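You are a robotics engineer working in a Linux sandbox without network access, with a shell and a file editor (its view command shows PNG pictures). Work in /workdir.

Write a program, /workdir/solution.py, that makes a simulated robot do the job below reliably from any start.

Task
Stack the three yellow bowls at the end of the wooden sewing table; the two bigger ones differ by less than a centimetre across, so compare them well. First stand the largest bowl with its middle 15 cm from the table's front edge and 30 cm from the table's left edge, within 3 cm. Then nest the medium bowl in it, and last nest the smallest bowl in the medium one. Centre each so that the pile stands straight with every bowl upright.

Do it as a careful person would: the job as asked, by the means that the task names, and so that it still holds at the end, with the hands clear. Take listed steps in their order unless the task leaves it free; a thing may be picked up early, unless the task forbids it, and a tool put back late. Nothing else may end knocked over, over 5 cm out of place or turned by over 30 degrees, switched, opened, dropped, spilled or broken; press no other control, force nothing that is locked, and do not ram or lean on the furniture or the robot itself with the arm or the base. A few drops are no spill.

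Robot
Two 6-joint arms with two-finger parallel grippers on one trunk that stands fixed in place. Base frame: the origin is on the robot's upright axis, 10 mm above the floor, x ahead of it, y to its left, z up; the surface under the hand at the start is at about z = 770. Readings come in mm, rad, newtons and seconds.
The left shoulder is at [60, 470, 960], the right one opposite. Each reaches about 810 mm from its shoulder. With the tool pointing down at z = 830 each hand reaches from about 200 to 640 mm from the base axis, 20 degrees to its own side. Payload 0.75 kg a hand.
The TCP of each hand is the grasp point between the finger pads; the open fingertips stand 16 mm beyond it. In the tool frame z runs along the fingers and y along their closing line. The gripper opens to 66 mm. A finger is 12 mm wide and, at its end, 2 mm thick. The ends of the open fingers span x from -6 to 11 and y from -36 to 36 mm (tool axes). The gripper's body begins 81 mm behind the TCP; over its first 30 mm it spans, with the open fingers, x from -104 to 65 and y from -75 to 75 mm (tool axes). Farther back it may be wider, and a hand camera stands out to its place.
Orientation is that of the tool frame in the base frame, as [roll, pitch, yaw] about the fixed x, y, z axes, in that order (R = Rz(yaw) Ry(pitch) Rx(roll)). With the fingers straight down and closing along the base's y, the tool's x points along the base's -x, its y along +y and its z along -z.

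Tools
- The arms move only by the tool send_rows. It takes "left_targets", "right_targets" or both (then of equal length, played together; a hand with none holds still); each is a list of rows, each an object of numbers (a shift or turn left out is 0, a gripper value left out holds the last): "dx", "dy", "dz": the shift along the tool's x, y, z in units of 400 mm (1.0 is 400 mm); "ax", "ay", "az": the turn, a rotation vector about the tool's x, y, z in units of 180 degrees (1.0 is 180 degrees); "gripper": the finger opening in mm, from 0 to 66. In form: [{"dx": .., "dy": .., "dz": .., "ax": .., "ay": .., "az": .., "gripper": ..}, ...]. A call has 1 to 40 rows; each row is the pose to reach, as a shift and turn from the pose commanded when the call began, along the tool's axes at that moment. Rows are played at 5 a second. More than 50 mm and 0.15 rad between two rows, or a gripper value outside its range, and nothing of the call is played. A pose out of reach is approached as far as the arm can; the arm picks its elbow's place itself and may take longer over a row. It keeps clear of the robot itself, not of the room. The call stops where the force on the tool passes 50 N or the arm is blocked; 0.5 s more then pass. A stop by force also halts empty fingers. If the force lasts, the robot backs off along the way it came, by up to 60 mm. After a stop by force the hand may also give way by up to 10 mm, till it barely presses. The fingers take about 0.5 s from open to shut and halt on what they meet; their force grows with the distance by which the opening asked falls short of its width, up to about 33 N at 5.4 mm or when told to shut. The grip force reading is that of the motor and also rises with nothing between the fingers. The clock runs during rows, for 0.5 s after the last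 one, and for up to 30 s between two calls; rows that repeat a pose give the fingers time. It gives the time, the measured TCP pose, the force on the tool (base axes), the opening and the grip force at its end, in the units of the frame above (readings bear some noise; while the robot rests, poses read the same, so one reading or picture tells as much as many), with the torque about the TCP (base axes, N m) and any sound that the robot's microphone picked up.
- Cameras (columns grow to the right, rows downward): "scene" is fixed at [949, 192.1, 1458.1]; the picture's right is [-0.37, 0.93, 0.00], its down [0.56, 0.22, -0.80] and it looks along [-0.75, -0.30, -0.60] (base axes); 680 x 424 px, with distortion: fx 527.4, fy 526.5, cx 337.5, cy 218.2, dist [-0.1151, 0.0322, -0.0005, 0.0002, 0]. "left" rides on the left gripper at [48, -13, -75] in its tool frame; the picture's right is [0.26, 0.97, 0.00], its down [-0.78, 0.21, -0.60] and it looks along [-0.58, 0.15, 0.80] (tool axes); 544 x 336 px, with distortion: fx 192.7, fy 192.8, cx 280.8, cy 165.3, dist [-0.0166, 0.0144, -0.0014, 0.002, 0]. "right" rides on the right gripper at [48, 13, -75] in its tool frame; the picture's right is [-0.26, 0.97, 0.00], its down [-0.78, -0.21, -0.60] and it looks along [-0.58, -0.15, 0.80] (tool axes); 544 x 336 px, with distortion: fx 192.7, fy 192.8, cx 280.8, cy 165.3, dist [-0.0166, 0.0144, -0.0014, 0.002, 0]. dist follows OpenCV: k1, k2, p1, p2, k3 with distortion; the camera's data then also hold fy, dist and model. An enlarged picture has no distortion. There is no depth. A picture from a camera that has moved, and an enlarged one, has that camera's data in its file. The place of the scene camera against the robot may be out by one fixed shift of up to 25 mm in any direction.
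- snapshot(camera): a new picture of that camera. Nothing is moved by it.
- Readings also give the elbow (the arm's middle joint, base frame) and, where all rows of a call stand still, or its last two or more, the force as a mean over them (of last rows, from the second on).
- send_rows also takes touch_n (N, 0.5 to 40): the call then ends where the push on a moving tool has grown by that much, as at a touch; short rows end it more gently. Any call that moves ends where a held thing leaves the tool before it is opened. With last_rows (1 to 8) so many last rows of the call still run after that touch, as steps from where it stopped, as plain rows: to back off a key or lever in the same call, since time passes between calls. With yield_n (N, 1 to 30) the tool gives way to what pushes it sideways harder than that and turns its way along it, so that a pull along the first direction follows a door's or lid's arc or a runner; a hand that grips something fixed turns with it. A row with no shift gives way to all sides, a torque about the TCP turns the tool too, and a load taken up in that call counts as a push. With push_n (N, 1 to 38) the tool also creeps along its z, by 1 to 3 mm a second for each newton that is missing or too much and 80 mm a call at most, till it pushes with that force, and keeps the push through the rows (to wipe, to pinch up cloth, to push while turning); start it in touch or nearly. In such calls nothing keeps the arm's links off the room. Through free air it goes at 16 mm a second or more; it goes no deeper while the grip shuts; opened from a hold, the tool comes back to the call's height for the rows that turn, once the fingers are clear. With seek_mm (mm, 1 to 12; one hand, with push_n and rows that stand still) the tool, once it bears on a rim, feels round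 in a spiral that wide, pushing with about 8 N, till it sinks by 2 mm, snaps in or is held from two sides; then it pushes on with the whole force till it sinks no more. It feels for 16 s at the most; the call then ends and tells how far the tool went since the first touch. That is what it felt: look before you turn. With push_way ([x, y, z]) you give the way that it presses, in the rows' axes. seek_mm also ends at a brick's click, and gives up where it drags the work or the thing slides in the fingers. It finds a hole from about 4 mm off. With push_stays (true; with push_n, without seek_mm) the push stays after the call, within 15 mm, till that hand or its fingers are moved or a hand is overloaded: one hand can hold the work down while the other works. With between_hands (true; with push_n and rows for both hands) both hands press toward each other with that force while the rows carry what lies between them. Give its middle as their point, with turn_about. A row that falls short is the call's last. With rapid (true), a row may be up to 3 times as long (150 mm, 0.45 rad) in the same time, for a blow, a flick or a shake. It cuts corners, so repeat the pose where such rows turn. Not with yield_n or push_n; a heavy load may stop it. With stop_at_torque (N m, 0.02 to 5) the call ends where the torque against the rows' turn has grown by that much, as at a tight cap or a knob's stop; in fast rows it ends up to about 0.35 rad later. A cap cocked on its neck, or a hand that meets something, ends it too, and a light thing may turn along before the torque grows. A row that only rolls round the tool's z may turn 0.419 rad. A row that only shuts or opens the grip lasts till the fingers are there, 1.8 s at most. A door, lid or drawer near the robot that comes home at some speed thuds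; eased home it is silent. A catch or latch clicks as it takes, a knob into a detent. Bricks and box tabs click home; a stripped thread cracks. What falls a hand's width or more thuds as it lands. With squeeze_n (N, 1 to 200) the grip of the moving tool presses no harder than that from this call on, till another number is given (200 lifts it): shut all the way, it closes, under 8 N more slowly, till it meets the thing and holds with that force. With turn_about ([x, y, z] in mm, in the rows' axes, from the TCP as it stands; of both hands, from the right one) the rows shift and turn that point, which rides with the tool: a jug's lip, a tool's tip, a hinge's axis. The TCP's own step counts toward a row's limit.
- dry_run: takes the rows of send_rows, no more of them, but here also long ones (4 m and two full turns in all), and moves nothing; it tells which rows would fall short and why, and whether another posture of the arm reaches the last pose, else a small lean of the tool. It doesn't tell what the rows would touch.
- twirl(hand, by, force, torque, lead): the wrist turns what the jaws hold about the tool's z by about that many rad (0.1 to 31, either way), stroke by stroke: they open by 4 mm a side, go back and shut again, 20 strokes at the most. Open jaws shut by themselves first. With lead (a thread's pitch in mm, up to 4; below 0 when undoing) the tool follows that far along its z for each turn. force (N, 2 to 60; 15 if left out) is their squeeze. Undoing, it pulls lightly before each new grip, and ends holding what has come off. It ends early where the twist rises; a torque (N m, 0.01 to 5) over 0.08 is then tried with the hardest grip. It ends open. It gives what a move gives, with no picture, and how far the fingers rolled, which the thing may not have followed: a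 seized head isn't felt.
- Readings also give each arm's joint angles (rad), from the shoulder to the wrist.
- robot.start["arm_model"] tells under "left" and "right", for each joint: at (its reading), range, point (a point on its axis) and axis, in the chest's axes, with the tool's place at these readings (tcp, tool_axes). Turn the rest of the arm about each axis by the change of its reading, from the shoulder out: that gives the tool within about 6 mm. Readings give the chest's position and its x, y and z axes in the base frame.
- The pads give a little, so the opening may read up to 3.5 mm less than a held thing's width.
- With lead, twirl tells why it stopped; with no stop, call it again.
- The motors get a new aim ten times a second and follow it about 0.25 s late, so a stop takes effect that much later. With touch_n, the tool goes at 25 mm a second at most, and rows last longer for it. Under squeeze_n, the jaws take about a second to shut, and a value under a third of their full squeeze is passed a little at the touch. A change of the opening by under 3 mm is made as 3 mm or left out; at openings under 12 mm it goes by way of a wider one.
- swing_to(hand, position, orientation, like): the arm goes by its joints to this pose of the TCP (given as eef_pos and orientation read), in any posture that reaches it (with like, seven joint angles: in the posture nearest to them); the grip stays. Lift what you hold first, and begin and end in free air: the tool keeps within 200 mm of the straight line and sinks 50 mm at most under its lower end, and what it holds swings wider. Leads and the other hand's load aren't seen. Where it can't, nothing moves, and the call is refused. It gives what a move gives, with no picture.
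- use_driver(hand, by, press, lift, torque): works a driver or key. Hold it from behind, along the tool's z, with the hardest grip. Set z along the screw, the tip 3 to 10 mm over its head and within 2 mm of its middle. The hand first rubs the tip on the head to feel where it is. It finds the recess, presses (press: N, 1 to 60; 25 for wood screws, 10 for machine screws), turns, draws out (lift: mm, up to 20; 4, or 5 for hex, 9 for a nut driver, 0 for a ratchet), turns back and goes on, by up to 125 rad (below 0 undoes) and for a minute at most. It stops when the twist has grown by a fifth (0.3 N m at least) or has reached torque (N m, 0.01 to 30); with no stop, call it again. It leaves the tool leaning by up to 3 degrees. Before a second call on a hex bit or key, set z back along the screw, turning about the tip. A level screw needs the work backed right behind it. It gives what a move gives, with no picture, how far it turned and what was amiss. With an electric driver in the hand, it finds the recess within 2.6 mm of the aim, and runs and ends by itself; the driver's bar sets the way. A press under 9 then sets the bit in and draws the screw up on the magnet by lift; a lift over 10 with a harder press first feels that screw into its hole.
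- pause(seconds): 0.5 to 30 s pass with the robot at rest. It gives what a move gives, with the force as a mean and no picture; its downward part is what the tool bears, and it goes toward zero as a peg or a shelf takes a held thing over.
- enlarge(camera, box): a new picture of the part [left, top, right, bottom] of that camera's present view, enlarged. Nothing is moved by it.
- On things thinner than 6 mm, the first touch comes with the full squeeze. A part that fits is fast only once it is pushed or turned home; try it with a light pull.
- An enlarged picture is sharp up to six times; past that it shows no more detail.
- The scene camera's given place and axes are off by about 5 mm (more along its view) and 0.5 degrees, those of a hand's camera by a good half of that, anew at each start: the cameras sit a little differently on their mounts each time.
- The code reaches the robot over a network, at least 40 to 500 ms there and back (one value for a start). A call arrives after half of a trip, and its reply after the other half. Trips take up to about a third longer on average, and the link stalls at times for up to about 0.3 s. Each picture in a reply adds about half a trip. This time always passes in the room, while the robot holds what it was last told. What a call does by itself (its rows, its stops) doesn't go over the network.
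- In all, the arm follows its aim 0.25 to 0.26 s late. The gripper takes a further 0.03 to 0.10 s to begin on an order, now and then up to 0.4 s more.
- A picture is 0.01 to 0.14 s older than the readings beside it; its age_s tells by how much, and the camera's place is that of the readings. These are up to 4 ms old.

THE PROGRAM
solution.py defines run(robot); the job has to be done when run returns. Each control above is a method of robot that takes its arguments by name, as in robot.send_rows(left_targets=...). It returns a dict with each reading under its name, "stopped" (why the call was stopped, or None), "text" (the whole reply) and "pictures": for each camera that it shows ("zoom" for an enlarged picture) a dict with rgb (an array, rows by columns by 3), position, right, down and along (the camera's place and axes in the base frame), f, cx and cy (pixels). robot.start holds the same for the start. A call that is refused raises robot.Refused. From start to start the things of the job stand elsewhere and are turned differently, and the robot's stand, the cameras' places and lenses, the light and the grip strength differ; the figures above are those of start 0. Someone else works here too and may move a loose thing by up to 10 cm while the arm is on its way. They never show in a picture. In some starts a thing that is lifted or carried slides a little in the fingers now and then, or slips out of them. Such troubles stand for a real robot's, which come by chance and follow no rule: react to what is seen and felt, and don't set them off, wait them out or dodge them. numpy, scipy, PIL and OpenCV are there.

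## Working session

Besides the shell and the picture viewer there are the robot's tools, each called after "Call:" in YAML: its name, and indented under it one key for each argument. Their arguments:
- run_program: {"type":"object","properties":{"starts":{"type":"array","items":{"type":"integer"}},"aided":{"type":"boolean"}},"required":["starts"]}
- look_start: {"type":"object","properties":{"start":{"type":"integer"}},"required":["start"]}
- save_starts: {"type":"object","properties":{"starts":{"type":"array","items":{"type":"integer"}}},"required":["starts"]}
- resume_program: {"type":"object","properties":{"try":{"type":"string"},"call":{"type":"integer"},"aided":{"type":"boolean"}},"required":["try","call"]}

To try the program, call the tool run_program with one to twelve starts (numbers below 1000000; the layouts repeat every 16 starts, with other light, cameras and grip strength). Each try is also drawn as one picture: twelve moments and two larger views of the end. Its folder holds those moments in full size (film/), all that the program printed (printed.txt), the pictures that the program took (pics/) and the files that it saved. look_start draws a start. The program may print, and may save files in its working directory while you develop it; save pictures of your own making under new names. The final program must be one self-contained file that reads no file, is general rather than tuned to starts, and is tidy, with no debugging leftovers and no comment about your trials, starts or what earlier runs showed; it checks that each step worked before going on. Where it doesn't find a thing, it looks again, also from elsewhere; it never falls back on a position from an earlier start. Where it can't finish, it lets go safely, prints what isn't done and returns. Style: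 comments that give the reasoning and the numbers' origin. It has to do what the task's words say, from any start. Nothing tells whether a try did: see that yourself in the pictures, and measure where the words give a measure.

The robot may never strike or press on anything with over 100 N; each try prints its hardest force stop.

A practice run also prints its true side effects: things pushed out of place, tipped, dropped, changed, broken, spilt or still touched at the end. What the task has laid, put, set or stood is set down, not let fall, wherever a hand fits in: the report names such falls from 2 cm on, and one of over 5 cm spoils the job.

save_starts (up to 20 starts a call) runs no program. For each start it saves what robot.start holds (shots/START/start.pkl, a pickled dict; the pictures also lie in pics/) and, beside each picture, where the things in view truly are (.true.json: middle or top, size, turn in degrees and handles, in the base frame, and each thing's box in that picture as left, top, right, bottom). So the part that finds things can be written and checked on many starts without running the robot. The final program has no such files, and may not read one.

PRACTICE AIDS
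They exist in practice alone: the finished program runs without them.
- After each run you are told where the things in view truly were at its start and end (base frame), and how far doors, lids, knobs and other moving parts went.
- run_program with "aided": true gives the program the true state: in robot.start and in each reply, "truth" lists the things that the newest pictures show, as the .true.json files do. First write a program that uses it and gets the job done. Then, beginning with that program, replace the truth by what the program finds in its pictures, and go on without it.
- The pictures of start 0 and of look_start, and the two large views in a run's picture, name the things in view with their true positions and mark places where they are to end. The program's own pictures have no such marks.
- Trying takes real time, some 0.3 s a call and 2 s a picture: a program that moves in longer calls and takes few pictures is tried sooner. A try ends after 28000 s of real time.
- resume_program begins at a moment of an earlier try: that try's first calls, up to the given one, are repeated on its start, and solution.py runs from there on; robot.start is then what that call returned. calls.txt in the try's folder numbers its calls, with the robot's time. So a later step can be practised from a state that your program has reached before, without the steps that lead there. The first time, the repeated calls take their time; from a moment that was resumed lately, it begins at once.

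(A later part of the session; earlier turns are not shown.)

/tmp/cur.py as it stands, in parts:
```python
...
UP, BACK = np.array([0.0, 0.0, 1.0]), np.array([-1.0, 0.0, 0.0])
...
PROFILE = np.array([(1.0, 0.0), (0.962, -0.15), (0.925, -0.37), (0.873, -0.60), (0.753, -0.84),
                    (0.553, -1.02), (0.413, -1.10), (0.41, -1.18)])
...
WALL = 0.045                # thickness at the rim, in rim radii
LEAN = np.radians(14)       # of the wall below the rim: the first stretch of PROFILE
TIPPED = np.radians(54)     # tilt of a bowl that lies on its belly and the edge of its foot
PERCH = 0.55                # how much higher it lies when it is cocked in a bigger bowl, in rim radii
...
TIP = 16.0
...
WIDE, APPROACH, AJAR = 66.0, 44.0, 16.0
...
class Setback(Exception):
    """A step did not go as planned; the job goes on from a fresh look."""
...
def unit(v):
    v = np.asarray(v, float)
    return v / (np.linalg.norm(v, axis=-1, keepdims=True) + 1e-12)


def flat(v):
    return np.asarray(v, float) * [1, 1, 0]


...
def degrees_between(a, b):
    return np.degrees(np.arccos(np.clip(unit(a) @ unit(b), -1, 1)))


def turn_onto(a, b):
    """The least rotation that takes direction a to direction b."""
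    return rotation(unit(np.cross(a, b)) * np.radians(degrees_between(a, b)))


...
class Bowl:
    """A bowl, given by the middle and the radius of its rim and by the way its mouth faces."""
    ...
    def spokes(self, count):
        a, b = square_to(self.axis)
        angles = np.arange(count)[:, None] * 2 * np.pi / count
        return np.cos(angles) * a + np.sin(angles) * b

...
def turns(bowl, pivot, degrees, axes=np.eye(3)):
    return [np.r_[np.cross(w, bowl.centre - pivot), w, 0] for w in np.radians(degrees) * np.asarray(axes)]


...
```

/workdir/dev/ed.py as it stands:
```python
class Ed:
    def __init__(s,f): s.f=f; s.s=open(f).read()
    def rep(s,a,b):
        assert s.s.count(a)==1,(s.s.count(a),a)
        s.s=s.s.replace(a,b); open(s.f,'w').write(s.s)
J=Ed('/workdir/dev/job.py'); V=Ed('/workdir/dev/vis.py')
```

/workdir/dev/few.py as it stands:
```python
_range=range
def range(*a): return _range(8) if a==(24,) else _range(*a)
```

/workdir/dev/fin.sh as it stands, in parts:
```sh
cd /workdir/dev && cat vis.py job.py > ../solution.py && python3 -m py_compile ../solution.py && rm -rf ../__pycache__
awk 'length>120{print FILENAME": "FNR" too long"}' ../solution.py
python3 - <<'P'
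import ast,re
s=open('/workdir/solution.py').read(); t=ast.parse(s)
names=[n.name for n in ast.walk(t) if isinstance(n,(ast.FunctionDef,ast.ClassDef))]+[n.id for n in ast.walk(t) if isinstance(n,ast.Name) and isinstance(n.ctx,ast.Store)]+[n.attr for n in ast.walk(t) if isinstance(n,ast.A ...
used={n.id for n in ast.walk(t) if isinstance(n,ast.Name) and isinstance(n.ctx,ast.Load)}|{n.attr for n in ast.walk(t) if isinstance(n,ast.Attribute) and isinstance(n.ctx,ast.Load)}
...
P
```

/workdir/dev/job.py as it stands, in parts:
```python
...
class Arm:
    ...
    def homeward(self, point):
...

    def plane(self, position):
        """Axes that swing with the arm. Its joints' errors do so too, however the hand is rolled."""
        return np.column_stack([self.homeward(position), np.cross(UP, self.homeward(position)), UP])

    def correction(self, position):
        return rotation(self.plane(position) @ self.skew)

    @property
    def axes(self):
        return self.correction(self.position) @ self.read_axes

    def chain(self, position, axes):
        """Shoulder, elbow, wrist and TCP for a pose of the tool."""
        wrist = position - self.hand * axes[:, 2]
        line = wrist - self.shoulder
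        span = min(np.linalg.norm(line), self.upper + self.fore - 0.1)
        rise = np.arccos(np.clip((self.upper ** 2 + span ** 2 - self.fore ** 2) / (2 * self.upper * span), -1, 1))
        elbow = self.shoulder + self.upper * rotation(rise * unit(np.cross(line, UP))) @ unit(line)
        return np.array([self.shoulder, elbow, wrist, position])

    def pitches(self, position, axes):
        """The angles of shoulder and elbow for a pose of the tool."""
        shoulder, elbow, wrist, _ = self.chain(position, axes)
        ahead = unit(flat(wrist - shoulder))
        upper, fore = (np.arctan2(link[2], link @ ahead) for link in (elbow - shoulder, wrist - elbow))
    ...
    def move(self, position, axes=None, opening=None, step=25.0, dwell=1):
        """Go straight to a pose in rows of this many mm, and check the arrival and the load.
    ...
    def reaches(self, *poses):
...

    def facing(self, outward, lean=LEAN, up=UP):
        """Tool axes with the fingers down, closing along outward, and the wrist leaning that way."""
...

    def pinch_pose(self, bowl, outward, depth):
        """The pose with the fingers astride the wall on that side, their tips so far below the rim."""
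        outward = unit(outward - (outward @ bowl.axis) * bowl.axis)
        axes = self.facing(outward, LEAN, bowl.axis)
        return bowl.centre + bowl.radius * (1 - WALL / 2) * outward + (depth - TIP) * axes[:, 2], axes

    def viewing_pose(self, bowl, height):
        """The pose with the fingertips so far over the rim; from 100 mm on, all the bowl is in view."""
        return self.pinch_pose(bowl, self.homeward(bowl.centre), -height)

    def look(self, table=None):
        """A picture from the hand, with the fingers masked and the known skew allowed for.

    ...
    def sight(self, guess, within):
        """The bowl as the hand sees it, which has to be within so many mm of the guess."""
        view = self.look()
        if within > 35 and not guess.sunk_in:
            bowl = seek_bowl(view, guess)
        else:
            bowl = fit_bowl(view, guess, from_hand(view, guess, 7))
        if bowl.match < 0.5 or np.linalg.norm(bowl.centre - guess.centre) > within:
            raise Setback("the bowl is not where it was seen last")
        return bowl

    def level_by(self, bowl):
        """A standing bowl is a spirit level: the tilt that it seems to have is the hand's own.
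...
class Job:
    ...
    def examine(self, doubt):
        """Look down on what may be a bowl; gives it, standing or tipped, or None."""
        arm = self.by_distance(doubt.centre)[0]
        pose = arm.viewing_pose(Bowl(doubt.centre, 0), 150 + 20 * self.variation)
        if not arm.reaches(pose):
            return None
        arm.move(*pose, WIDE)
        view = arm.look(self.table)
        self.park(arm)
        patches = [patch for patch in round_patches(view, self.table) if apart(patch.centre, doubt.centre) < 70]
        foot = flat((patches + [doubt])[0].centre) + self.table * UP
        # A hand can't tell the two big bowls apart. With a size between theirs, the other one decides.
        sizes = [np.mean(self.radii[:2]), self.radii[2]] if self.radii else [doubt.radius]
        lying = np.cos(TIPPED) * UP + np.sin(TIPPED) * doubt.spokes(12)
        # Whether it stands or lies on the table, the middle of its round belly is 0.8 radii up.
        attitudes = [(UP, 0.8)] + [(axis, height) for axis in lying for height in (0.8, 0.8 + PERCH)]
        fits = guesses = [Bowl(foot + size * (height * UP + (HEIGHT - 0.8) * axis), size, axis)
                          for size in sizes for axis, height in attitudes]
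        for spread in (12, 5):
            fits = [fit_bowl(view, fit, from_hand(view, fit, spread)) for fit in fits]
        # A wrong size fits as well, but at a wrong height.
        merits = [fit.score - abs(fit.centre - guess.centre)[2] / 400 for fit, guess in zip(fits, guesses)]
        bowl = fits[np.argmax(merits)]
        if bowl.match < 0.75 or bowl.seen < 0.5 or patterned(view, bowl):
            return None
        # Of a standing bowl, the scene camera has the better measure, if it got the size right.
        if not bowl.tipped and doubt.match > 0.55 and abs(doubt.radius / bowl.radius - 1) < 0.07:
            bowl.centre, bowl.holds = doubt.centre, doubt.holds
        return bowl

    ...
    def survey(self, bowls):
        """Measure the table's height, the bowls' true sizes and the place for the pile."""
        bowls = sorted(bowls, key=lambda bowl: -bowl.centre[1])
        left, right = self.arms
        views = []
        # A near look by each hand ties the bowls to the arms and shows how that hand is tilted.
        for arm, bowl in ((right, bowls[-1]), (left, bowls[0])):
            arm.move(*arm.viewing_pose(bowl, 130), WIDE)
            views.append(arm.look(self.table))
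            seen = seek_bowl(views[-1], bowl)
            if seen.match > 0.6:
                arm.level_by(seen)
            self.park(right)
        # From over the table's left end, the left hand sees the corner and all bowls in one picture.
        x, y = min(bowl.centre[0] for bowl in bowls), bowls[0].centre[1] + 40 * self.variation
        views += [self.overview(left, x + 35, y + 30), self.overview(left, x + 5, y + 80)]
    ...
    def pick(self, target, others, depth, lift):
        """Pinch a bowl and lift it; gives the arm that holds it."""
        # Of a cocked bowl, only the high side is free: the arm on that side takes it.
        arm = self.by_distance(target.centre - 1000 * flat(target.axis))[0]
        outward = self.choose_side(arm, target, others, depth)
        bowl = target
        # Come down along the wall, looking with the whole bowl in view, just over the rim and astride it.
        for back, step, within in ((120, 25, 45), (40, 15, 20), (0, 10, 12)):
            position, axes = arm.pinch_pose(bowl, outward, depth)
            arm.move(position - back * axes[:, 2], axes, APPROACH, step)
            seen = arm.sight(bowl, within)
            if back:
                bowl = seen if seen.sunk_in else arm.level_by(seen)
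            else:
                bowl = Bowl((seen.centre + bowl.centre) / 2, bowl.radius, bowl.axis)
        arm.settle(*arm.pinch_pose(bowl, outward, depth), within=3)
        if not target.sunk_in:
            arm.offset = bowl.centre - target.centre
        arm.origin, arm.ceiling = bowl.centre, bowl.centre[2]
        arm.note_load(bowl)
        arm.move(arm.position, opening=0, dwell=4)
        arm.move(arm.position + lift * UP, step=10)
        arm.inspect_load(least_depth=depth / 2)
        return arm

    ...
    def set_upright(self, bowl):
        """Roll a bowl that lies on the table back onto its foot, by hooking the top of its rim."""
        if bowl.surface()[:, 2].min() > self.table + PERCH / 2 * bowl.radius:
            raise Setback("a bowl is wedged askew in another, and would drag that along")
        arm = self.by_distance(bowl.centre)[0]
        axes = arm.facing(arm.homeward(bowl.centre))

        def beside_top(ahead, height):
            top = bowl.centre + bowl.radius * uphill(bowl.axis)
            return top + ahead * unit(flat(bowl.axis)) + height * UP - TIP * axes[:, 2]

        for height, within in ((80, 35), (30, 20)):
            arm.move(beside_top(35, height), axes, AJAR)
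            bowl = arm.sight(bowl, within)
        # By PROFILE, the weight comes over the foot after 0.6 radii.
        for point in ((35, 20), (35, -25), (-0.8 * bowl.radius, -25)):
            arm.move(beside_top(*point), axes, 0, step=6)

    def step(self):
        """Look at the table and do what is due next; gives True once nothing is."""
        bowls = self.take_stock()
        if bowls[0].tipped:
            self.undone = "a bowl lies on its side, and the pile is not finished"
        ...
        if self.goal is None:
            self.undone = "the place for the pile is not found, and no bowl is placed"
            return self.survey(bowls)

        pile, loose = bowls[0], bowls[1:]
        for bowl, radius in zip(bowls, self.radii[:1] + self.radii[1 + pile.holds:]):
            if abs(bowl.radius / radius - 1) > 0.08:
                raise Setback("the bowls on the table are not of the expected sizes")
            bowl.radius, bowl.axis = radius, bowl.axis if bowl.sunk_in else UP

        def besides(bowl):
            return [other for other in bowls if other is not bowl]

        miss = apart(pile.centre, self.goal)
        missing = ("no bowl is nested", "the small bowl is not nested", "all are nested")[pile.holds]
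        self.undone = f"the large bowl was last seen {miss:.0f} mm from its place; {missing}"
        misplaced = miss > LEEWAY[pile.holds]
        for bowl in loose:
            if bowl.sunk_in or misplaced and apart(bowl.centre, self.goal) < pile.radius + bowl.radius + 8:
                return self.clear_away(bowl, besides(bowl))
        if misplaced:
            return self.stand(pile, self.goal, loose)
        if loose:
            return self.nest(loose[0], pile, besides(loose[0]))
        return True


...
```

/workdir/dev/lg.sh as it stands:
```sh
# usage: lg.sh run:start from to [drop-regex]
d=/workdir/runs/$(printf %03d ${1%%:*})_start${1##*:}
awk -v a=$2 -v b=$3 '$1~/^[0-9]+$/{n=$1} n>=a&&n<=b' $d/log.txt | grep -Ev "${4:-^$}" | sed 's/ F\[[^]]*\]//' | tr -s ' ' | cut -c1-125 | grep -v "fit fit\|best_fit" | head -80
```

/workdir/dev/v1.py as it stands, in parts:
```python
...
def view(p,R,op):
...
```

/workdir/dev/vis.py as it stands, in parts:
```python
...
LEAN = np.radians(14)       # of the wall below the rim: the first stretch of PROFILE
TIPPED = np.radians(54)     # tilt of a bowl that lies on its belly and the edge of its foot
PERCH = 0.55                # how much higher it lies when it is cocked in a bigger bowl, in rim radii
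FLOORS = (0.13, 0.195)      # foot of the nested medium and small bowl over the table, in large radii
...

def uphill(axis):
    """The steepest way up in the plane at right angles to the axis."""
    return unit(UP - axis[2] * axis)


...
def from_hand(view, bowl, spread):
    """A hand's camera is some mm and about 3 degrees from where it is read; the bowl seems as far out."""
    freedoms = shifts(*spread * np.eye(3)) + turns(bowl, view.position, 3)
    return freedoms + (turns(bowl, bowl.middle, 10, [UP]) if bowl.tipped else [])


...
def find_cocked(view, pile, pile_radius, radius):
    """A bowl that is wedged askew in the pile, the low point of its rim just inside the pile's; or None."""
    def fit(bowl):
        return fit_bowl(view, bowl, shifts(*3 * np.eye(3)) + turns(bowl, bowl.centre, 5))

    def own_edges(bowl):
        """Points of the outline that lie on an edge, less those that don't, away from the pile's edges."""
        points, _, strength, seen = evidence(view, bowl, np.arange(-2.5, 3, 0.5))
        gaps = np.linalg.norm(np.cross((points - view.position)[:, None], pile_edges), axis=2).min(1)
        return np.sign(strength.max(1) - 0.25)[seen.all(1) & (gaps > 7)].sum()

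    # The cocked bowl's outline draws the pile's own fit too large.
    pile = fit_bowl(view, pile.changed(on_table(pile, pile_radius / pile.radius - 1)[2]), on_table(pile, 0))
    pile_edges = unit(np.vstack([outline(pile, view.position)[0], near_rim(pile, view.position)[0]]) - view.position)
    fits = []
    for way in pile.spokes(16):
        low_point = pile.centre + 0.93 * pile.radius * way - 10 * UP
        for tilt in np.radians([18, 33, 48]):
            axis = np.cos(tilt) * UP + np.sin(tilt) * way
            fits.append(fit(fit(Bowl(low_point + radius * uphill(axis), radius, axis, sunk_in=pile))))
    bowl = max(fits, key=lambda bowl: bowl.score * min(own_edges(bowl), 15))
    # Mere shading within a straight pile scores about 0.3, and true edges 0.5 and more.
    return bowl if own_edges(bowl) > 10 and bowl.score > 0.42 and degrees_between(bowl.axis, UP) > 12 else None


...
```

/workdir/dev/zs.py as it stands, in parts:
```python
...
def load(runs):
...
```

Call:
run_program:
  starts: [1,6,7,8,9,10]
  aided: true

```text
start 1: the program ran to its end; ended at 250 s after 166 calls; force stops 0; side effects: none; picture: runs/038_start1/film.png
truly, at the start (base frame, mm): large bowl middle [504.0, -138.0, 832.0], turned 95.0 degrees; sewing table top top [612.0, -1042.0, 788.0], turned -85.0 degrees; medium bowl middle [383.0, 243.0, 830.0], turned -1.0 degrees; small bowl middle [339.0, -162.0, 821.0], turned 122.0 degrees; marking chalk middle [596.0, -141.0, 792.0], turned -126.0 degrees; coat button middle [620.0, -196.0, 791.0], turned -62.0 degrees; pattern weight middle [623.0, -238.0, 807.0], turned 95.0 degrees; hem piece middle [594.0, 63.0, 789.0], its own corners [[683.0, -4.0, 789.0], [675.0, 134.0, 790.0], [508.0, 127.0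, 790.0], [516.0, -11.0, 790.0]], 100% lying open; pattern weight middle [648.0, -296.0, 807.0], turned 95.0 degrees
truly, at the end (base frame, mm): large bowl middle [409.0, 37.0, 832.0], turned 94.0 degrees; sewing table top top [612.0, -1042.0, 788.0], turned -85.0 degrees; medium bowl middle [409.0, 37.0, 839.0], turned -9.0 degrees; small bowl middle [411.0, 38.0, 835.0], turned 57.0 degrees; pattern weight middle [634.0, -358.0, 807.0], turned 95.0 degrees; pattern weight middle [648.0, -296.0, 807.0], turned 95.0 degrees; tracing sheet middle [667.0, -516.0, 789.0], its own corners [[763.0, -578.0, 789.0], [751.0, -438.0, 789.0], [572.0, -454.0, 789.0], [584.0, -593.0, 789.0]], 100% lying open; pattern weight middle [623.0, -238.0, 807.0], turned 95.0 degrees
truly, parts that move: hand crank machine crank turns from 0 (shut) to 360 (open) degrees: 0 at the start, 0 to 0 on the way, 0 at the end; hand crank machine bobbin drawer slides from 0 (shut) to 55 (open) mm: 0 at the start, 0 to 0 on the way, 0 at the end; zippers drawer slides from 0 (shut) to 328 (open) mm: 57.1 at the start, 57.1 to 57.1 on the way, 57.1 at the end; hand crank machine foot lever turns from 0 (shut) to 50 (open) degrees: 0 at the start, 0 to 0 on the way, 0 at the end; hand crank machine presser foot slides from 0 (shut) to 13 (open) mm: 0 at the start, 0 to 0 on the way, 0 at the end
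SURVEY goal [407.3  47.3 785.7] radii [73.3 69.9 55.6] shift [ 5.4 -1.4 -3. ]
Drop m 55
Setback: dropped.
Drop s 37
Setback: dropped.
Done: the three bowls stand nested at their place.

start 6: the program ran to its end; ended at 161 s after 122 calls; force stops 0; side effects: none; picture: runs/038_start6/film.png
truly, at the start (base frame, mm): large bowl middle [473.0, -211.0, 829.0], turned 84.0 degrees; sewing table top top [402.0, -1119.0, 784.0], turned -96.0 degrees; medium bowl middle [442.0, 195.0, 827.0], turned -168.0 degrees; small bowl middle [322.0, -179.0, 818.0], turned 87.0 degrees; marking chalk middle [562.0, -232.0, 788.0], turned 43.0 degrees; coat button middle [574.0, -292.0, 787.0], turned -73.0 degrees; pattern weight middle [570.0, -332.0, 803.0], turned 84.0 degrees; hem piece middle [600.0, -31.0, 785.0], its own corners [[674.0, -114.0, 785.0], [693.0, 22.0, 786.0], [528.0, 48.0, 786.0], [509.0, -88.0, 786.0]], 100% lying open
truly, at the end (base frame, mm): large bowl middle [416.0, -9.0, 829.0], turned 87.0 degrees; sewing table top top [402.0, -1119.0, 784.0], turned -96.0 degrees; medium bowl middle [416.0, -9.0, 836.0], turned 164.0 degrees; small bowl middle [419.0, -8.0, 832.0], turned 119.0 degrees; pattern weight middle [556.0, -452.0, 803.0], turned 84.0 degrees; pattern weight middle [583.0, -394.0, 803.0], turned 84.0 degrees; pattern weight middle [570.0, -332.0, 803.0], turned 84.0 degrees; tracing sheet middle [559.0, -613.0, 785.0], its own corners [[640.0, -692.0, 785.0], [656.0, -553.0, 785.0], [477.0, -533.0, 785.0], [461.0, -672.0, 785.0]], 100% lying open; coat button middle [574.0, -292.0, 787.0], turned -73.0 degrees; marking chalk middle [562.0, -232.0, 788.0], turned 43.0 degrees
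truly, parts that move: hand crank machine crank turns from 0 (shut) to 360 (open) degrees: 0 at the start, 0 to 0 on the way, 0 at the end; hand crank machine bobbin drawer slides from 0 (shut) to 55 (open) mm: 0 at the start, 0 to 0 on the way, 0 at the end; light pad key slides from 0 (shut) to 3 (open) mm: -0 at the start, -0 to -0 on the way, -0 at the end; hand crank machine needle bar slides from 0 (shut) to 24 (open) mm: 0 at the start, 0 to 0 on the way, 0 at the end; hand crank machine foot lever turns from 0 (shut) to 50 (open) degrees: 0 at the start, 0 to 0 on the way, 0 at the end; hand crank machine presser foot slides from 0 (shut) to 13 (open) mm: 0 at the start, 0 to 0 on the way, 0 at the end
SURVEY goal [410.7  -8.6 781.5] radii [75.8 72.1 57.5] shift [ -2.5  -2.2 -10. ]
Setback: the bowl is not where it was seen last.
Drop m 41
Setback: dropped.
Drop s 36
Setback: dropped.
Done: the three bowls stand nested at their place.

start 7: the program ran to its end; ended at 136 s after 100 calls; force stops 0; side effects: none; picture: runs/038_start7/film.png
truly, at the start (base frame, mm): large bowl middle [466.0, -230.0, 818.0], turned 91.0 degrees; sewing table top top [511.0, -1140.0, 773.0], turned -89.0 degrees; medium bowl middle [355.0, 153.0, 816.0], turned -83.0 degrees; small bowl middle [302.0, -246.0, 806.0], turned -70.0 degrees; marking chalk middle [557.0, -239.0, 777.0], turned -130.0 degrees; coat button middle [577.0, -298.0, 775.0], turned 115.0 degrees; pattern weight middle [578.0, -339.0, 792.0], turned 91.0 degrees; pattern weight middle [599.0, -398.0, 792.0], turned 91.0 degrees; hem piece middle [569.0, -36.0, 773.0], its own corners [[654.0, -109.0, 773.0], [655.0, 29.0, 774.0], [488.0, 33.0, 774.0], [487.0, -104.0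, 774.0]], 100% lying open; pattern weight middle [580.0, -459.0, 792.0], turned 91.0 degrees
truly, at the end (base frame, mm): large bowl middle [382.0, -46.0, 818.0], turned 114.0 degrees; sewing table top top [511.0, -1140.0, 773.0], turned -89.0 degrees; medium bowl middle [382.0, -46.0, 825.0], turned -91.0 degrees; small bowl middle [383.0, -50.0, 821.0], turned -149.0 degrees; pattern weight middle [580.0, -459.0, 792.0], turned 91.0 degrees; pattern weight middle [578.0, -339.0, 792.0], turned 91.0 degrees; pattern weight middle [599.0, -398.0, 792.0], turned 91.0 degrees; coat button middle [577.0, -298.0, 775.0], turned 115.0 degrees; marking chalk middle [557.0, -239.0, 777.0], turned -130.0 degrees; tracing sheet middle [602.0, -618.0, 773.0], its own corners [[694.0, -687.0, 773.0], [691.0, -547.0, 773.0], [511.0, -550.0, 773.0], [514.0, -690.0, 773.0]], 100% lying open
truly, parts that move: hand crank machine crank turns from 0 (shut) to 360 (open) degrees: 0 at the start, 0 to 0 on the way, 0 at the end; light pad key slides from 0 (shut) to 3 (open) mm: -0 at the start, -0 to -0 on the way, -0 at the end; hand crank machine bobbin drawer slides from 0 (shut) to 55 (open) mm: 0 at the start, 0 to 0 on the way, 0 at the end
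SURVEY goal [380.  -40.6 773.2] radii [76.2 73.1 57.8] shift [ 2.4 -2.2 -4.4]
Setback: the bowl is not where it was seen last.
Drop m 40
Setback: dropped.
Drop s 53
Setback: dropped.
Done: the three bowls stand nested at their place.

start 8: the program ran to its end; ended at 556 s after 281 calls; force stops 0; side effects: none; picture: runs/038_start8/film.png
truly, at the start (base frame, mm): large bowl middle [512.0, -182.0, 821.0], turned 84.0 degrees; sewing table top top [445.0, -1090.0, 775.0], turned -96.0 degrees; medium bowl middle [476.0, 222.0, 819.0], turned -68.0 degrees; small bowl middle [365.0, -146.0, 809.0], turned 84.0 degrees; marking chalk middle [601.0, -202.0, 779.0], turned -137.0 degrees; coat button middle [614.0, -263.0, 777.0], turned 107.0 degrees; pattern weight middle [610.0, -303.0, 794.0], turned 84.0 degrees
truly, at the end (base frame, mm): large bowl middle [437.0, 32.0, 821.0], turned 88.0 degrees; sewing table top top [445.0, -1090.0, 775.0], turned -96.0 degrees; medium bowl middle [437.0, 32.0, 828.0], turned -41.0 degrees; small bowl middle [511.0, -56.0, 817.0], turned 61.0 degrees; pattern weight middle [597.0, -423.0, 794.0], turned 84.0 degrees; pattern weight middle [623.0, -365.0, 794.0], turned 84.0 degrees; pattern weight middle [610.0, -303.0, 794.0], turned 84.0 degrees; tracing sheet middle [600.0, -584.0, 775.0], its own corners [[682.0, -663.0, 775.0], [696.0, -524.0, 775.0], [518.0, -505.0, 775.0], [503.0, -644.0, 776.0]], 100% lying open; coat button middle [614.0, -263.0, 777.0], turned 107.0 degrees; marking chalk middle [601.0, -202.0, 779.0], turned -137.0 degrees
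truly, parts that move: hand crank machine crank turns from 0 (shut) to 360 (open) degrees: 0 at the start, 0 to 0 on the way, 0 at the end; presser feet drawer slides from 0 (shut) to 328 (open) mm: 0 at the start, 0 to 0 on the way, 0 at the end; hand crank machine bobbin drawer slides from 0 (shut) to 55 (open) mm: 0 at the start, 0 to 0 on the way, 0 at the end; light pad key slides from 0 (shut) to 3 (open) mm: -0 at the start, -0 to -0 on the way, -0 at the end; hand crank machine needle bar slides from 0 (shut) to 24 (open) mm: 0 at the start, 0 to 0 on the way, 0 at the end; hand crank machine feed dog slides from -3 (shut) to 3 (open) mm: 0 at the start, 0 to 0 on the way, 0 at the end; hand crank machine foot lever turns from 0 (shut) to 50 (open) degrees: 0 at the start, 0 to 0 on the way, 0 at the end; hand crank machine presser foot slides from 0 (shut) to 13 (open) mm: 0 at the start, 0 to 0 on the way, 0 at the end
SURVEY goal [453.8   9.2 775.7] radii [76.4 72.5 57.7] shift [-11.  -11.3 -12.1]
Drop m 36
Setback: dropped.
Drop s 56
Setback: dropped.
Setback: a bowl was tipped.
Setback: a bowl is wedged askew in another, and would drag that along.
Setback: a bowl is wedged askew in another, and would drag that along.
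Setback: a bowl is wedged askew in another, and would drag that along.
Setback: a bowl is wedged askew in another, and would drag that along.
Setback: a bowl is wedged askew in another, and would drag that along.
Not done: a bowl lies on its side, and the pile is not finished.

start 9: the program ran to its end; ended at 495 s after 266 calls; force stops 0; side effects: bowl tipped; picture: runs/038_start9/film.png
truly, at the start (base frame, mm): large bowl middle [463.0, -224.0, 833.0], turned 84.0 degrees; sewing table top top [395.0, -1131.0, 788.0], turned -96.0 degrees; medium bowl middle [418.0, 176.0, 831.0], turned 27.0 degrees; small bowl middle [307.0, -180.0, 822.0], turned -178.0 degrees; marking chalk middle [552.0, -244.0, 792.0], turned -137.0 degrees; coat button middle [565.0, -305.0, 790.0], turned 107.0 degrees; hem piece middle [589.0, -44.0, 789.0], its own corners [[664.0, -126.0, 789.0], [683.0, 10.0, 789.0], [518.0, 35.0, 789.0], [499.0, -101.0, 790.0]], 100% lying open; pattern weight middle [560.0, -345.0, 807.0], turned 84.0 degrees
truly, at the end (base frame, mm): large bowl middle [405.0, -39.0, 833.0], turned -165.0 degrees; sewing table top top [395.0, -1131.0, 788.0], turned -96.0 degrees; medium bowl middle [571.0, 77.0, 842.0], turned -13.0 degrees; small bowl middle [307.0, -180.0, 822.0], turned -178.0 degrees; pattern weight middle [547.0, -464.0, 807.0], turned 84.0 degrees; pattern weight middle [574.0, -407.0, 807.0], turned 84.0 degrees; pattern weight middle [560.0, -345.0, 807.0], turned 84.0 degrees; coat button middle [565.0, -305.0, 790.0], turned 107.0 degrees; tracing sheet middle [550.0, -625.0, 789.0], its own corners [[632.0, -705.0, 788.0], [647.0, -565.0, 788.0], [468.0, -546.0, 788.0], [453.0, -685.0, 789.0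]], 100% lying open; marking chalk middle [552.0, -244.0, 792.0], turned -137.0 degrees
truly, parts that move: hand crank machine crank turns from 0 (shut) to 360 (open) degrees: 0 at the start, 0 to 0 on the way, 0 at the end; presser feet drawer slides from 0 (shut) to 328 (open) mm: 27.4 at the start, 27.4 to 27.4 on the way, 27.4 at the end; hand crank machine bobbin drawer slides from 0 (shut) to 55 (open) mm: 0 at the start, 0 to 0 on the way, 0 at the end; light pad key slides from 0 (shut) to 3 (open) mm: -0 at the start, -0 to -0 on the way, -0 at the end; hand crank machine needle bar slides from 0 (shut) to 24 (open) mm: 0 at the start, 0 to 0 on the way, 0 at the end; hand crank machine foot lever turns from 0 (shut) to 50 (open) degrees: 0 at the start, 0 to 0 on the way, 0 at the end; hand crank machine presser foot slides from 0 (shut) to 13 (open) mm: 0 at the start, 0 to 0 on the way, 0 at the end; hand crank machine feed dog slides from -3 (shut) to 3 (open) mm: 0 at the start, 0 to 0 on the way, 0 at the end
SURVEY goal [403.3 -27.5 784.3] radii [75.5 72.4 57.2] shift [ 7.1 -4.1  9.3]
Drop m 54
Setback: dropped.
Setback: 2 bowls are seen standing straight, not 3.
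Setback: 2 bowls are seen standing straight, not 3.
Setback: 2 bowls are seen standing straight, not 3.
Setback: 2 bowls are seen standing straight, not 3.
Setback: 2 bowls are seen standing straight, not 3.
Not done: the large bowl was last seen 3 mm from its place; no bowl is nested.

start 10: the program ran to its end; ended at 195 s after 226 calls; force stops 0; side effects: bowl tipped; picture: runs/038_start10/film.png
truly, at the start (base frame, mm): large bowl middle [508.0, -205.0, 825.0], turned 89.0 degrees; sewing table top top [528.0, -1115.0, 780.0], turned -91.0 degrees; medium bowl middle [411.0, 189.0, 823.0], turned -120.0 degrees; small bowl middle [346.0, -181.0, 813.0], turned 70.0 degrees; marking chalk middle [599.0, -217.0, 784.0], turned 49.0 degrees; coat button middle [617.0, -275.0, 783.0], turned 113.0 degrees; pattern weight middle [617.0, -316.0, 799.0], turned 89.0 degrees; pattern weight middle [636.0, -376.0, 799.0], turned 89.0 degrees; pattern weight middle [615.0, -436.0, 799.0], turned 89.0 degrees; hem piece middle [616.0, -14.0, 781.0], its own corners [[699.0, -88.0, 781.0], [704.0, 49.0, 781.0], [537.0, 58.0, 781.0], [532.0, -79.0, 782.0]], 100% lying open
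truly, at the end (base frame, mm): large bowl middle [431.0, -14.0, 825.0], turned 117.0 degrees; sewing table top top [528.0, -1115.0, 780.0], turned -91.0 degrees; medium bowl middle [438.0, 0.0, 875.0], turned -146.0 degrees; small bowl middle [346.0, -181.0, 813.0], turned 70.0 degrees; pattern weight middle [615.0, -436.0, 799.0], turned 89.0 degrees; pattern weight middle [617.0, -316.0, 799.0], turned 89.0 degrees; pattern weight middle [636.0, -376.0, 799.0], turned 89.0 degrees; coat button middle [617.0, -275.0, 783.0], turned 113.0 degrees; marking chalk middle [599.0, -217.0, 784.0], turned 49.0 degrees; tracing sheet middle [634.0, -596.0, 781.0], its own corners [[723.0, -667.0, 780.0], [724.0, -527.0, 780.0], [544.0, -525.0, 780.0], [543.0, -665.0, 781.0]], 100% lying open
truly, parts that move: hand crank machine crank turns from 0 (shut) to 360 (open) degrees: 0 at the start, 0 to 0 on the way, 0 at the end; hand crank machine bobbin drawer slides from 0 (shut) to 55 (open) mm: 0 at the start, 0 to 0 on the way, 0 at the end; light pad key slides from 0 (shut) to 3 (open) mm: -0 at the start, -0 to -0 on the way, -0 at the end; zippers drawer slides from 0 (shut) to 328 (open) mm: 53.9 at the start, 53.9 to 53.9 on the way, 53.9 at the end; hand crank machine foot lever turns from 0 (shut) to 50 (open) degrees: 0 at the start, 0 to 0 on the way, 0 at the end
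SURVEY goal [428.5 -20.  779.8] radii [74.  70.5 56.1] shift [  3.4   5.4 -20.2]
Setback: the bowl is not where it was seen last.
Drop m 40
Setback: dropped.
Setback: the bowl is out of reach.
Setback: the bowl is out of reach.
Setback: the bowl is out of reach.
Setback: the bowl is out of reach.
Setback: the bowl is out of reach.
Not done: the large bowl was last seen 4 mm from its place; no bowl is nested.
```

```bash
cd /workdir/dev; for s in 8 9 10; do echo == $s; awk '/^Setback: dropped/{n++; delete A; k=0} {A[k++]=$0} END{for(i=0;i<k;i++)print A[i]}' ../runs/038_start$s/log.txt | grep -E 'TRUE|exam|cocked|Setback|sight|set_up' | tr -s ' ' | sed -e 's/ d \[[^]]*\]//' -e 's/ F\[.*//' | cut -c1-100 | head -$([ $s = 8 ] && echo 24 || echo 8); done; python3 - <<'E'
import pickle,re
L=pickle.load(open('/workdir/runs/038_start10/log.pkl','rb'))
D=[(i,l[2]['text']) for i,l in enumerate(L) if l[0]=='dry_run' and 'fall' in l[2]['text']]
for i,t in D[:14:2]: print(i,t[27:130])
L=pickle.load(open('/workdir/runs/038_start9/log.pkl','rb'))
print([(i,l[2]['text'][:120]) for i,l in enumerate(L) if l[0]=='dry_run' and 'fall' in l[2]['text']][:2])
E
```

```text
== 8
Setback: dropped.
 TRUE l [449 20 821] tilt 0 foot 776 R 75.5
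 TRUE m [449 20 828] tilt 0 foot 784 R 71.5
 TRUE s [525 -71 818] tilt 54 foot 784 R 57.75
 165 fit find_cocked [451.1 14.7 865.8] R76.4 tilt [0. 0.] m0.99 s1.00 l err [ 2.1 -5.3 0.5]
 examine None
180 t314 r _move<examine n17 at [ 516 -103 994] err [ 1.1 -3.1 -7.6] w66.0
 182 fit examine [545.4 -91. 840.7] R57.7 axis [ 51.1 -61.6 60. ] m0.91 s1.00
183 t325 r _move<set_upright n18 at [ 539 -107 974] err [ -3.7 -12.9 -8.4] w16.0
 184 fit sight [547.2 -90.6 839. ] R57.7 tilt [ 29.6 -34.4] m0.92 s0.69 s err [5. 0.4 0.7]
185 t328 r _move<set_upright n3 at [544 -94 921] err [-0.1 -1.6 -9.2] w16.0
 186 fit sight [544.2 -91.9 837.3] R57.7 tilt [ 29. -35.4] m0.96 s0.67 s err [ 2.3 -0.3 -0.8]
187 t330 r _move<set_upright n2 at [541 -94 919] err [-0.1 0.5 0.4] w0.0
188 t332 r _move<set_upright n9 at [540 -93 880] err [-1. 1.5 6. ] w0.0
189 t336 r _move<set_upright n15 at [497 -36 874] err [ 6.9 -4.4 0.5] w0.0
Setback: a bowl was tipped.
 TRUE l [437 32 821] tilt 0 foot 776 R 75.5
 TRUE m [437 32 828] tilt 0 foot 784 R 71.5
 TRUE s [511 -56 817] tilt 24 foot 783 R 57.75
 193 fit find_cocked [439.6 26.6 865.8] R76.4 tilt [0. 0.] m0.99 s1.00 l err [ 2.6 -5.4 0.5]
204 t372 r _move<examine n25 at [ 486 -100 1017] err [ 4. -1.5 -10.2] w65.6
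 206 fit examine [512.1 -69.7 866. ] R57.7 axis [-66.5 -33.3 66.8] m0.80 s1.00
Setback: a bowl is wedged askew in another, and would drag that along.
 209 fit find_cocked [439.4 26.6 865.8] R76.4 tilt [0. 0.] m1.00 s1.00 l err [ 2.4 -5.4 0.5]
== 9
Setback: dropped.
 TRUE l [405 -39 833] tilt 0 foot 788 R 74.0
 TRUE m [571 77 842] tilt 54 foot 799 R 70.25
 92 fit find_cocked [405.8 -40.2 873.4] R75.5 tilt [0. 0.] m0.93 s1.00 l err [ 0.8 -1.2 -3.4]
 98 fit find_cocked [405.9 -40.1 873.4] R75.5 tilt [0. 0.] m0.95 s1.00 l err [ 0.9 -1.1 -3.4]
105 t162 r _move<examine n25 at [ 382 -74 1020] err [ 1.7 -2.7 -15.3] w65.5
 107 fit examine [405.9 -40. 873.7] R73.9 axis [ -1.6 -0.8 100. ] m0.93 s0.82
109 t172 r _move<examine n11 at [ 285 -214 1010] err [ 1.4 -4.1 -2.8] w65.5
== 10
Setback: dropped.
 TRUE l [431 -14 825] tilt 0 foot 780 R 73.25
 TRUE m [438 0 875] tilt 51 foot 832 R 69.5
 85 fit find_cocked [430.5 -16.9 867.1] R74.0 tilt [0. 0.] m0.73 s1.00 l err [-0.5 -2.9 -0.8]
 85 cocked [424.8 -31.6 903.6] R70.5 axis [-31.3 -69.3 65. ] m0.98 s0.65
Setback: the bowl is out of reach.
 111 fit find_cocked [430.4 -17. 867.1] R74.0 tilt [0. 0.] m0.72 s1.00 l err [-0.6 -3. -0.8]
 111 cocked [424.8 -31.5 903.4] R70.5 axis [-31.5 -69.4 64.7] m1.00 s0.65
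87  row 1, 2 (row 1: joint 5 at its end (1 is at the shoulder); short by 153.0 mm and 0.611 rad; no clear 
89  row 1, 2 (row 1: joint 5 at its end (1 is at the shoulder); short by 98.0 mm and 0.332 rad; no clear p
91  row 1, 2 (row 1: joint 5 at its end (1 is at the shoulder); short by 75.0 mm and 0.209 rad; no clear p
93  row 1, 2 (row 1: joint 5 at its end (1 is at the shoulder); short by 71.0 mm and 0.175 rad; no clear p
95  row 1, 2 (row 1: joint 5 at its end (1 is at the shoulder); short by 76.0 mm and 0.175 rad; no clear p
97  row 1, 2 (row 1: joint 5 at its end (1 is at the shoulder); short by 86.0 mm and 0.157 rad; no clear p
99  row 1, 2 (row 1: joint 5 at its end (1 is at the shoulder); short by 102.0 mm and 0.175 rad; no clear 
[(112, 'left hand would fall short: row 1 (row 1: the arm is stretched; short by 40.0 mm and 0.035 rad; no clear posture reaches'), (141, 'left hand would fall short: row 1 (row 1: the arm is stretched; short by 48.0 mm and 0.052 rad; no clear posture reaches')]
```

```bash
cd /workdir/dev; python3 - <<'E'
from ed import *
V.rep('''    @property
    def tipped(self):
        return degrees_between(self.axis, UP) > np.degrees(TIPPED) / 2
''','''    @property
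    def askew(self):
        """Tilted by more than a camera's error accounts for."""
        return degrees_between(self.axis, UP) > 12

    @property
    def tipped(self):
        """Tilted past the balance on its foot."""
        return degrees_between(self.axis, UP) > 38
''')
V.rep('''    return freedoms + (turns(bowl, bowl.middle, 10, [UP]) if bowl.tipped else [])
''','''    if bowl.askew:
        freedoms += turns(bowl, bowl.middle, 10, [UP])
    return freedoms
''')
V.rep("bowl.score > 0.42 and degrees_between(bowl.axis, UP) > 12 else","bowl.score > 0.42 and bowl.askew else")
V.rep('''TIPPED = np.radians(54)     # tilt of a bowl that lies on its belly and the edge of its foot
''','''TIPPED = 54.0               # tilt of a bowl that lies on its belly and the edge of its foot, in degrees
''')
V.rep('''def uphill(axis):''','''def tilted(way, degrees):
    return np.cos(np.radians(degrees)) * UP + np.sin(np.radians(degrees)) * way


def uphill(axis):''')
V.rep('''        for tilt in np.radians([18, 33, 48]):
            axis = np.cos(tilt) * UP + np.sin(tilt) * way
''','''        for axis in (tilted(way, degrees) for degrees in (18, 33, 48)):
''')
J.rep('''        outward = unit(outward - (outward @ bowl.axis) * bowl.axis)
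        axes = self.facing(outward, LEAN, bowl.axis)
        return bowl.centre + bowl.radius * (1 - WALL / 2) * outward + (depth - TIP) * axes[:, 2], axes

    def viewing_pose(self, bowl, height):
        """The pose with the fingertips so far over the rim; from 100 mm on, all the bowl is in view."""
        return self.pinch_pose(bowl, self.homeward(bowl.centre), -height)
''','''        outward = unit(outward - (outward @ bowl.axis) * bowl.axis)
        # The wrist can follow only about two thirds of a cocked bowl's tilt; the pads turn it the rest.
        axes = turn_onto(bowl.axis, bowl.axis + 0.6 * UP) @ self.facing(outward, LEAN, bowl.axis)
        return bowl.centre + bowl.radius * (1 - WALL / 2) * outward + (depth - TIP) * axes[:, 2], axes

    def pointing_pose(self, spot, distance):
        """A pose that points at a spot from this far, as steeply as the arm's reach allows; or None."""
        frames = [self.facing(self.homeward(spot), lean) for lean in LEAN + np.radians([0, 10, 20, 30])]
        return next(filter(self.reaches, ((spot - (distance + TIP) * axes[:, 2], axes) for axes in frames)), None)
''')
J.rep("if within > 35 and not guess.sunk_in:","if within > 35 and not guess.askew:")
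J.rep('''        pose = arm.viewing_pose(Bowl(doubt.centre, 0), 150 + 20 * self.variation)
        if not arm.reaches(pose):
            return None
''','''        pose = arm.pointing_pose(doubt.centre, 150 + 20 * self.variation)
        if not pose:
            return None
''')
J.rep('''        lying = np.cos(TIPPED) * UP + np.sin(TIPPED) * doubt.spokes(12)
        # Whether it stands or lies on the table, the middle of its round belly is 0.8 radii up.
        attitudes = [(UP, 0.8)] + [(axis, height) for axis in lying for height in (0.8, 0.8 + PERCH)]
''','''        # Whether it stands, leans or lies on the table, the middle of its round belly is 0.8 radii up.
        attitudes = [(UP, 0.8)] + [(tilted(way, degrees), height) for way in doubt.spokes(12)
                                   for degrees, height in ((24, 0.8), (TIPPED, 0.8), (TIPPED, 0.8 + PERCH))]
''')
J.rep('''        # A wrong size fits as well, but at a wrong height.
        merits = [fit.score - abs(fit.centre - guess.centre)[2] / 400 for fit, guess in zip(fits, guesses)]
''','''        # A wrong size fits as well, but at a wrong height. In a near tie, the bowl stands.
        merits = [fit.score - abs(fit.centre - guess.centre)[2] / 400 - 0.04 * fit.askew
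                  for fit, guess in zip(fits, guesses)]
''')
J.rep("if not bowl.tipped and doubt.match > 0.55","if not bowl.askew and doubt.match > 0.55")
J.rep("arm.move(*arm.viewing_pose(bowl, 130), WIDE)","arm.move(*arm.pinch_pose(bowl, arm.homeward(bowl.centre), -130), WIDE)")
J.rep("bowl = seen if seen.sunk_in else arm.level_by(seen)","bowl = seen if target.askew else arm.level_by(seen)")
J.rep("        if not target.sunk_in:\n","        if not target.askew:\n")
J.rep("target.centre - 1000 * flat(target.axis))[0]","target.centre - 1000 * flat(target.axis) * bool(target.sunk_in))[0]")
J.rep("bowl.radius, bowl.axis = radius, bowl.axis if bowl.sunk_in else UP","""bowl.radius = radius
            if bowl is pile or not bowl.askew:
                bowl.axis = UP""")
J.rep("if bowl.sunk_in or misplaced and","if bowl.askew or misplaced and")
J.rep('''        axes = arm.facing(arm.homeward(bowl.centre))

        def beside_top(ahead, height):
            top = bowl.centre + bowl.radius * uphill(bowl.axis)
            return top + ahead * unit(flat(bowl.axis)) + height * UP - TIP * axes[:, 2]

        for height, within in ((80, 35), (30, 20)):
            arm.move(beside_top(35, height), axes, AJAR)
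            bowl = arm.sight(bowl, within)
        # By PROFILE, the weight comes over the foot after 0.6 radii.
        for point in ((35, 20), (35, -25), (-0.8 * bowl.radius, -25)):
            arm.move(beside_top(*point), axes, 0, step=6)
''','''
        def beside_top(ahead, height):
            top = bowl.centre + bowl.radius * uphill(bowl.axis)
            pose = arm.pointing_pose(top + ahead * unit(flat(bowl.axis)), height)
            if not pose:
                raise Setback("the tipped bowl is out of reach")
            return pose

        for height, within in ((80, 35), (30, 20)):
            arm.move(*beside_top(35, height), AJAR)
            bowl = arm.sight(bowl, within)
        # By PROFILE, the weight comes over the foot after 0.6 radii.
        for point in ((35, 20), (35, -27), (-0.8 * bowl.radius, -27)):
            arm.move(*beside_top(*point), 0, step=6)
''')
E
sh fin.sh; for s in 8 9 10; do grep -n -B2 '^Setback: dropped' ../runs/038_start$s/log.txt | cut -c1-60 | tail -3 | head -2; done; sed -n '1,4p' ../runs/038_start10/calls.txt; grep -c . ../runs/038_start10/calls.txt
```

```text
unused ['_', '__init__', 'run'] 1133 lines
241-159 t262 r _move<nest n6 at [453 -87 968] err [ 2.4 -2.6
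242-160 t265 r _move<nest n5 at [453 -86 968] err [ 0.6  1.2
131- 86 t124 l _move<nest n6 at [412  76 976] err [1.1 1.6 3
132- 87 t126 l _move<nest n5 at [412  75 977] err [ 0.2 -0.8
121- 80 t113 l _move<nest n7 at [415  71 970] err [2.2 2.5 4
122- 81 t115 l _move<nest n5 at [416  70 970] err [ 0.4 -0.4
1 4.0 s send_rows
2 8.2 s send_rows
3 8.4 s snapshot
4 9.0 s enlarge
226
```

```bash
cd /workdir/dev; python3 - <<'E'
from ed import *
J.rep("pose = arm.pointing_pose(top + ahead * unit(flat(bowl.axis)), height)","pose = arm.pointing_pose(top + ahead * unit(flat(bowl.axis)) + height * UP, 0)")
J.rep("((35, 20), (35, -27), (-0.8 * bowl.radius, -27))","((35, 20), (35, -25), (-0.8 * bowl.radius, -25))")
open('few.py','w').write('_range=range\ndef range(*a): return _range(6) if a==(24,) else _range(*a)\n')
open('K.sh','w').write('''d=/workdir/runs/$(printf %03d ${1%%:*})_start${1##*:}
grep -E "${3:-TRUE|exam| cocked|Setback|sight|set_up|REACH|stopped}" $d/log.txt | tr -s ' ' | sed -e 's/ d \\[[^]]*\\]//' -e 's/ F\\[[^]]*\\]//' -e 's/ R *[0-9][0-9.]*//' | cut -c1-100 | head -$2
''')
E
python3 mkrun.py 38:9 few.py
```

```text
(no output)
```

Call:
resume_program:
  try: "038_start9"
  call: 88
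  aided: true

```text
start 9: the program ran to its end; ended at 415 s after 174 calls; force stops 0; side effects: none; picture: runs/039_start9/film.png
truly, at the start (base frame, mm): large bowl middle [463.0, -224.0, 833.0], turned 84.0 degrees; sewing table top top [395.0, -1131.0, 788.0], turned -96.0 degrees; medium bowl middle [418.0, 176.0, 831.0], turned 27.0 degrees; small bowl middle [307.0, -180.0, 822.0], turned -178.0 degrees; marking chalk middle [552.0, -244.0, 792.0], turned -137.0 degrees; coat button middle [565.0, -305.0, 790.0], turned 107.0 degrees; hem piece middle [589.0, -44.0, 789.0], its own corners [[664.0, -126.0, 789.0], [683.0, 10.0, 789.0], [518.0, 35.0, 789.0], [499.0, -101.0, 790.0]], 100% lying open; pattern weight middle [560.0, -345.0, 807.0], turned 84.0 degrees
truly, at the end (base frame, mm): large bowl middle [402.0, -26.0, 833.0], turned -146.0 degrees; sewing table top top [395.0, -1131.0, 788.0], turned -96.0 degrees; medium bowl middle [402.0, -26.0, 840.0], turned -43.0 degrees; small bowl middle [401.0, -26.0, 836.0], turned 144.0 degrees; pattern weight middle [547.0, -464.0, 807.0], turned 84.0 degrees; pattern weight middle [574.0, -407.0, 807.0], turned 84.0 degrees; pattern weight middle [560.0, -345.0, 807.0], turned 84.0 degrees; coat button middle [565.0, -305.0, 790.0], turned 107.0 degrees; marking chalk middle [552.0, -244.0, 792.0], turned -137.0 degrees; tracing sheet middle [550.0, -625.0, 789.0], its own corners [[632.0, -705.0, 788.0], [647.0, -565.0, 788.0], [468.0, -546.0, 788.0], [453.0, -685.0, 789.0]], 100% lying open
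truly, parts that move: hand crank machine crank turns from 0 (shut) to 360 (open) degrees: 0 at the start, 0 to 0 on the way, 0 at the end; presser feet drawer slides from 0 (shut) to 328 (open) mm: 27.4 at the start, 27.4 to 27.4 on the way, 27.4 at the end; hand crank machine bobbin drawer slides from 0 (shut) to 55 (open) mm: 0 at the start, 0 to 0 on the way, 0 at the end; light pad key slides from 0 (shut) to 3 (open) mm: -0 at the start, -0 to -0 on the way, -0 at the end; zippers drawer slides from 0 (shut) to 328 (open) mm: 0 at the start, 0 to 0 on the way, 0 at the end; hand crank machine needle bar slides from 0 (shut) to 24 (open) mm: 0 at the start, 0 to 0 on the way, 0 at the end; hand crank machine foot lever turns from 0 (shut) to 50 (open) degrees: 0 at the start, 0 to 0 on the way, 0 at the end; hand crank machine presser foot slides from 0 (shut) to 13 (open) mm: 0 at the start, 0 to 0 on the way, 0 at the end
Setback: 2 bowls are seen standing straight, not 3.
Setback: a bowl was tipped.
Not done: the large bowl was last seen 0 mm from its place; the small bowl is not nested.
```

```bash
cd /workdir/dev; sh K.sh 39:9 26; python3 mkrun.py 38:10 few.py
```

```text
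 TRUE l [405 -39 833] tilt 0 foot 788
 TRUE m [571 77 842] tilt 54 foot 799
 TRUE s [ 307 -180 822] tilt 0 foot 788
 16 t161 l examine<_e n25 at [ 546 129 1009] err [ 5.9 2.3 -13. ] w65.9 
 18 t165 l park<examine n17 at [ 316 443 1047] err [-4.4 3. 2.9] w65.9 
 examine None
Setback: 2 bowls are seen standing straight, not 3.
 45 t220 l examine<_e n25 at [ 542 133 1011] err [ 2. 6.6 -11.6] w65.9 
 47 t225 l park<examine n17 at [ 320 437 1044] err [ 0.3 -2.8 0.2] w65.9 
 47 fit examine [600.8 89.1 858.7] axis [72.6 40.2 55.8] m0.85 s0.97
 51 t233 l set_upright<step n19 at [ 589 93 1002] err [ 1.2 1.9 -11.1] w16.0 
 52 fit sight [601. 90.1 857.2] tilt [41.4 22.7] m0.92 s0.58 m err [-1. -4. -9.1]
 55 t235 l set_upright<step n3 at [590 91 962] err [-0.2 0.1 -0.4] w16.0 
 56 fit sight [601.1 89.9 857.5] tilt [41.1 22.6] m0.92 s0.55 m err [-0.6 -4. -9.2]
 59 t238 l set_upright<step n3 at [589 92 951] err [-0.4 2.2 -1.8] w0.0 
 62 t241 l set_upright<step n9 at [589 89 904] err [ 0.1 -0.9 -3.9] w0.0 
 64 t245 l set_upright<step n17 at [512 43 914] err [ 2.5 -0.1 5.6] w0.0 
Setback: a bowl was tipped.
 TRUE l [402 -40 833] tilt 0 foot 788
 TRUE m [531 53 832] tilt 1 foot 789
 76 fit sight [535.6 58.1 869. ] tilt [0.5 0.7] m0.97 s0.80 m err [ 4.2 4.7 -5. ]
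 78 fit sight [536.3 57.8 869.8] tilt [-0.9 0. ] m0.91 s0.70 m err [ 5.9 4.8 -4.1]
 TRUE m [531 60 850] tilt 1 foot 807
 TRUE m [422 160 867] tilt 3 foot 824
 TRUE m [423 157 833] tilt 3 foot 790
 TRUE m [422 156 831] tilt 0 foot 788
```

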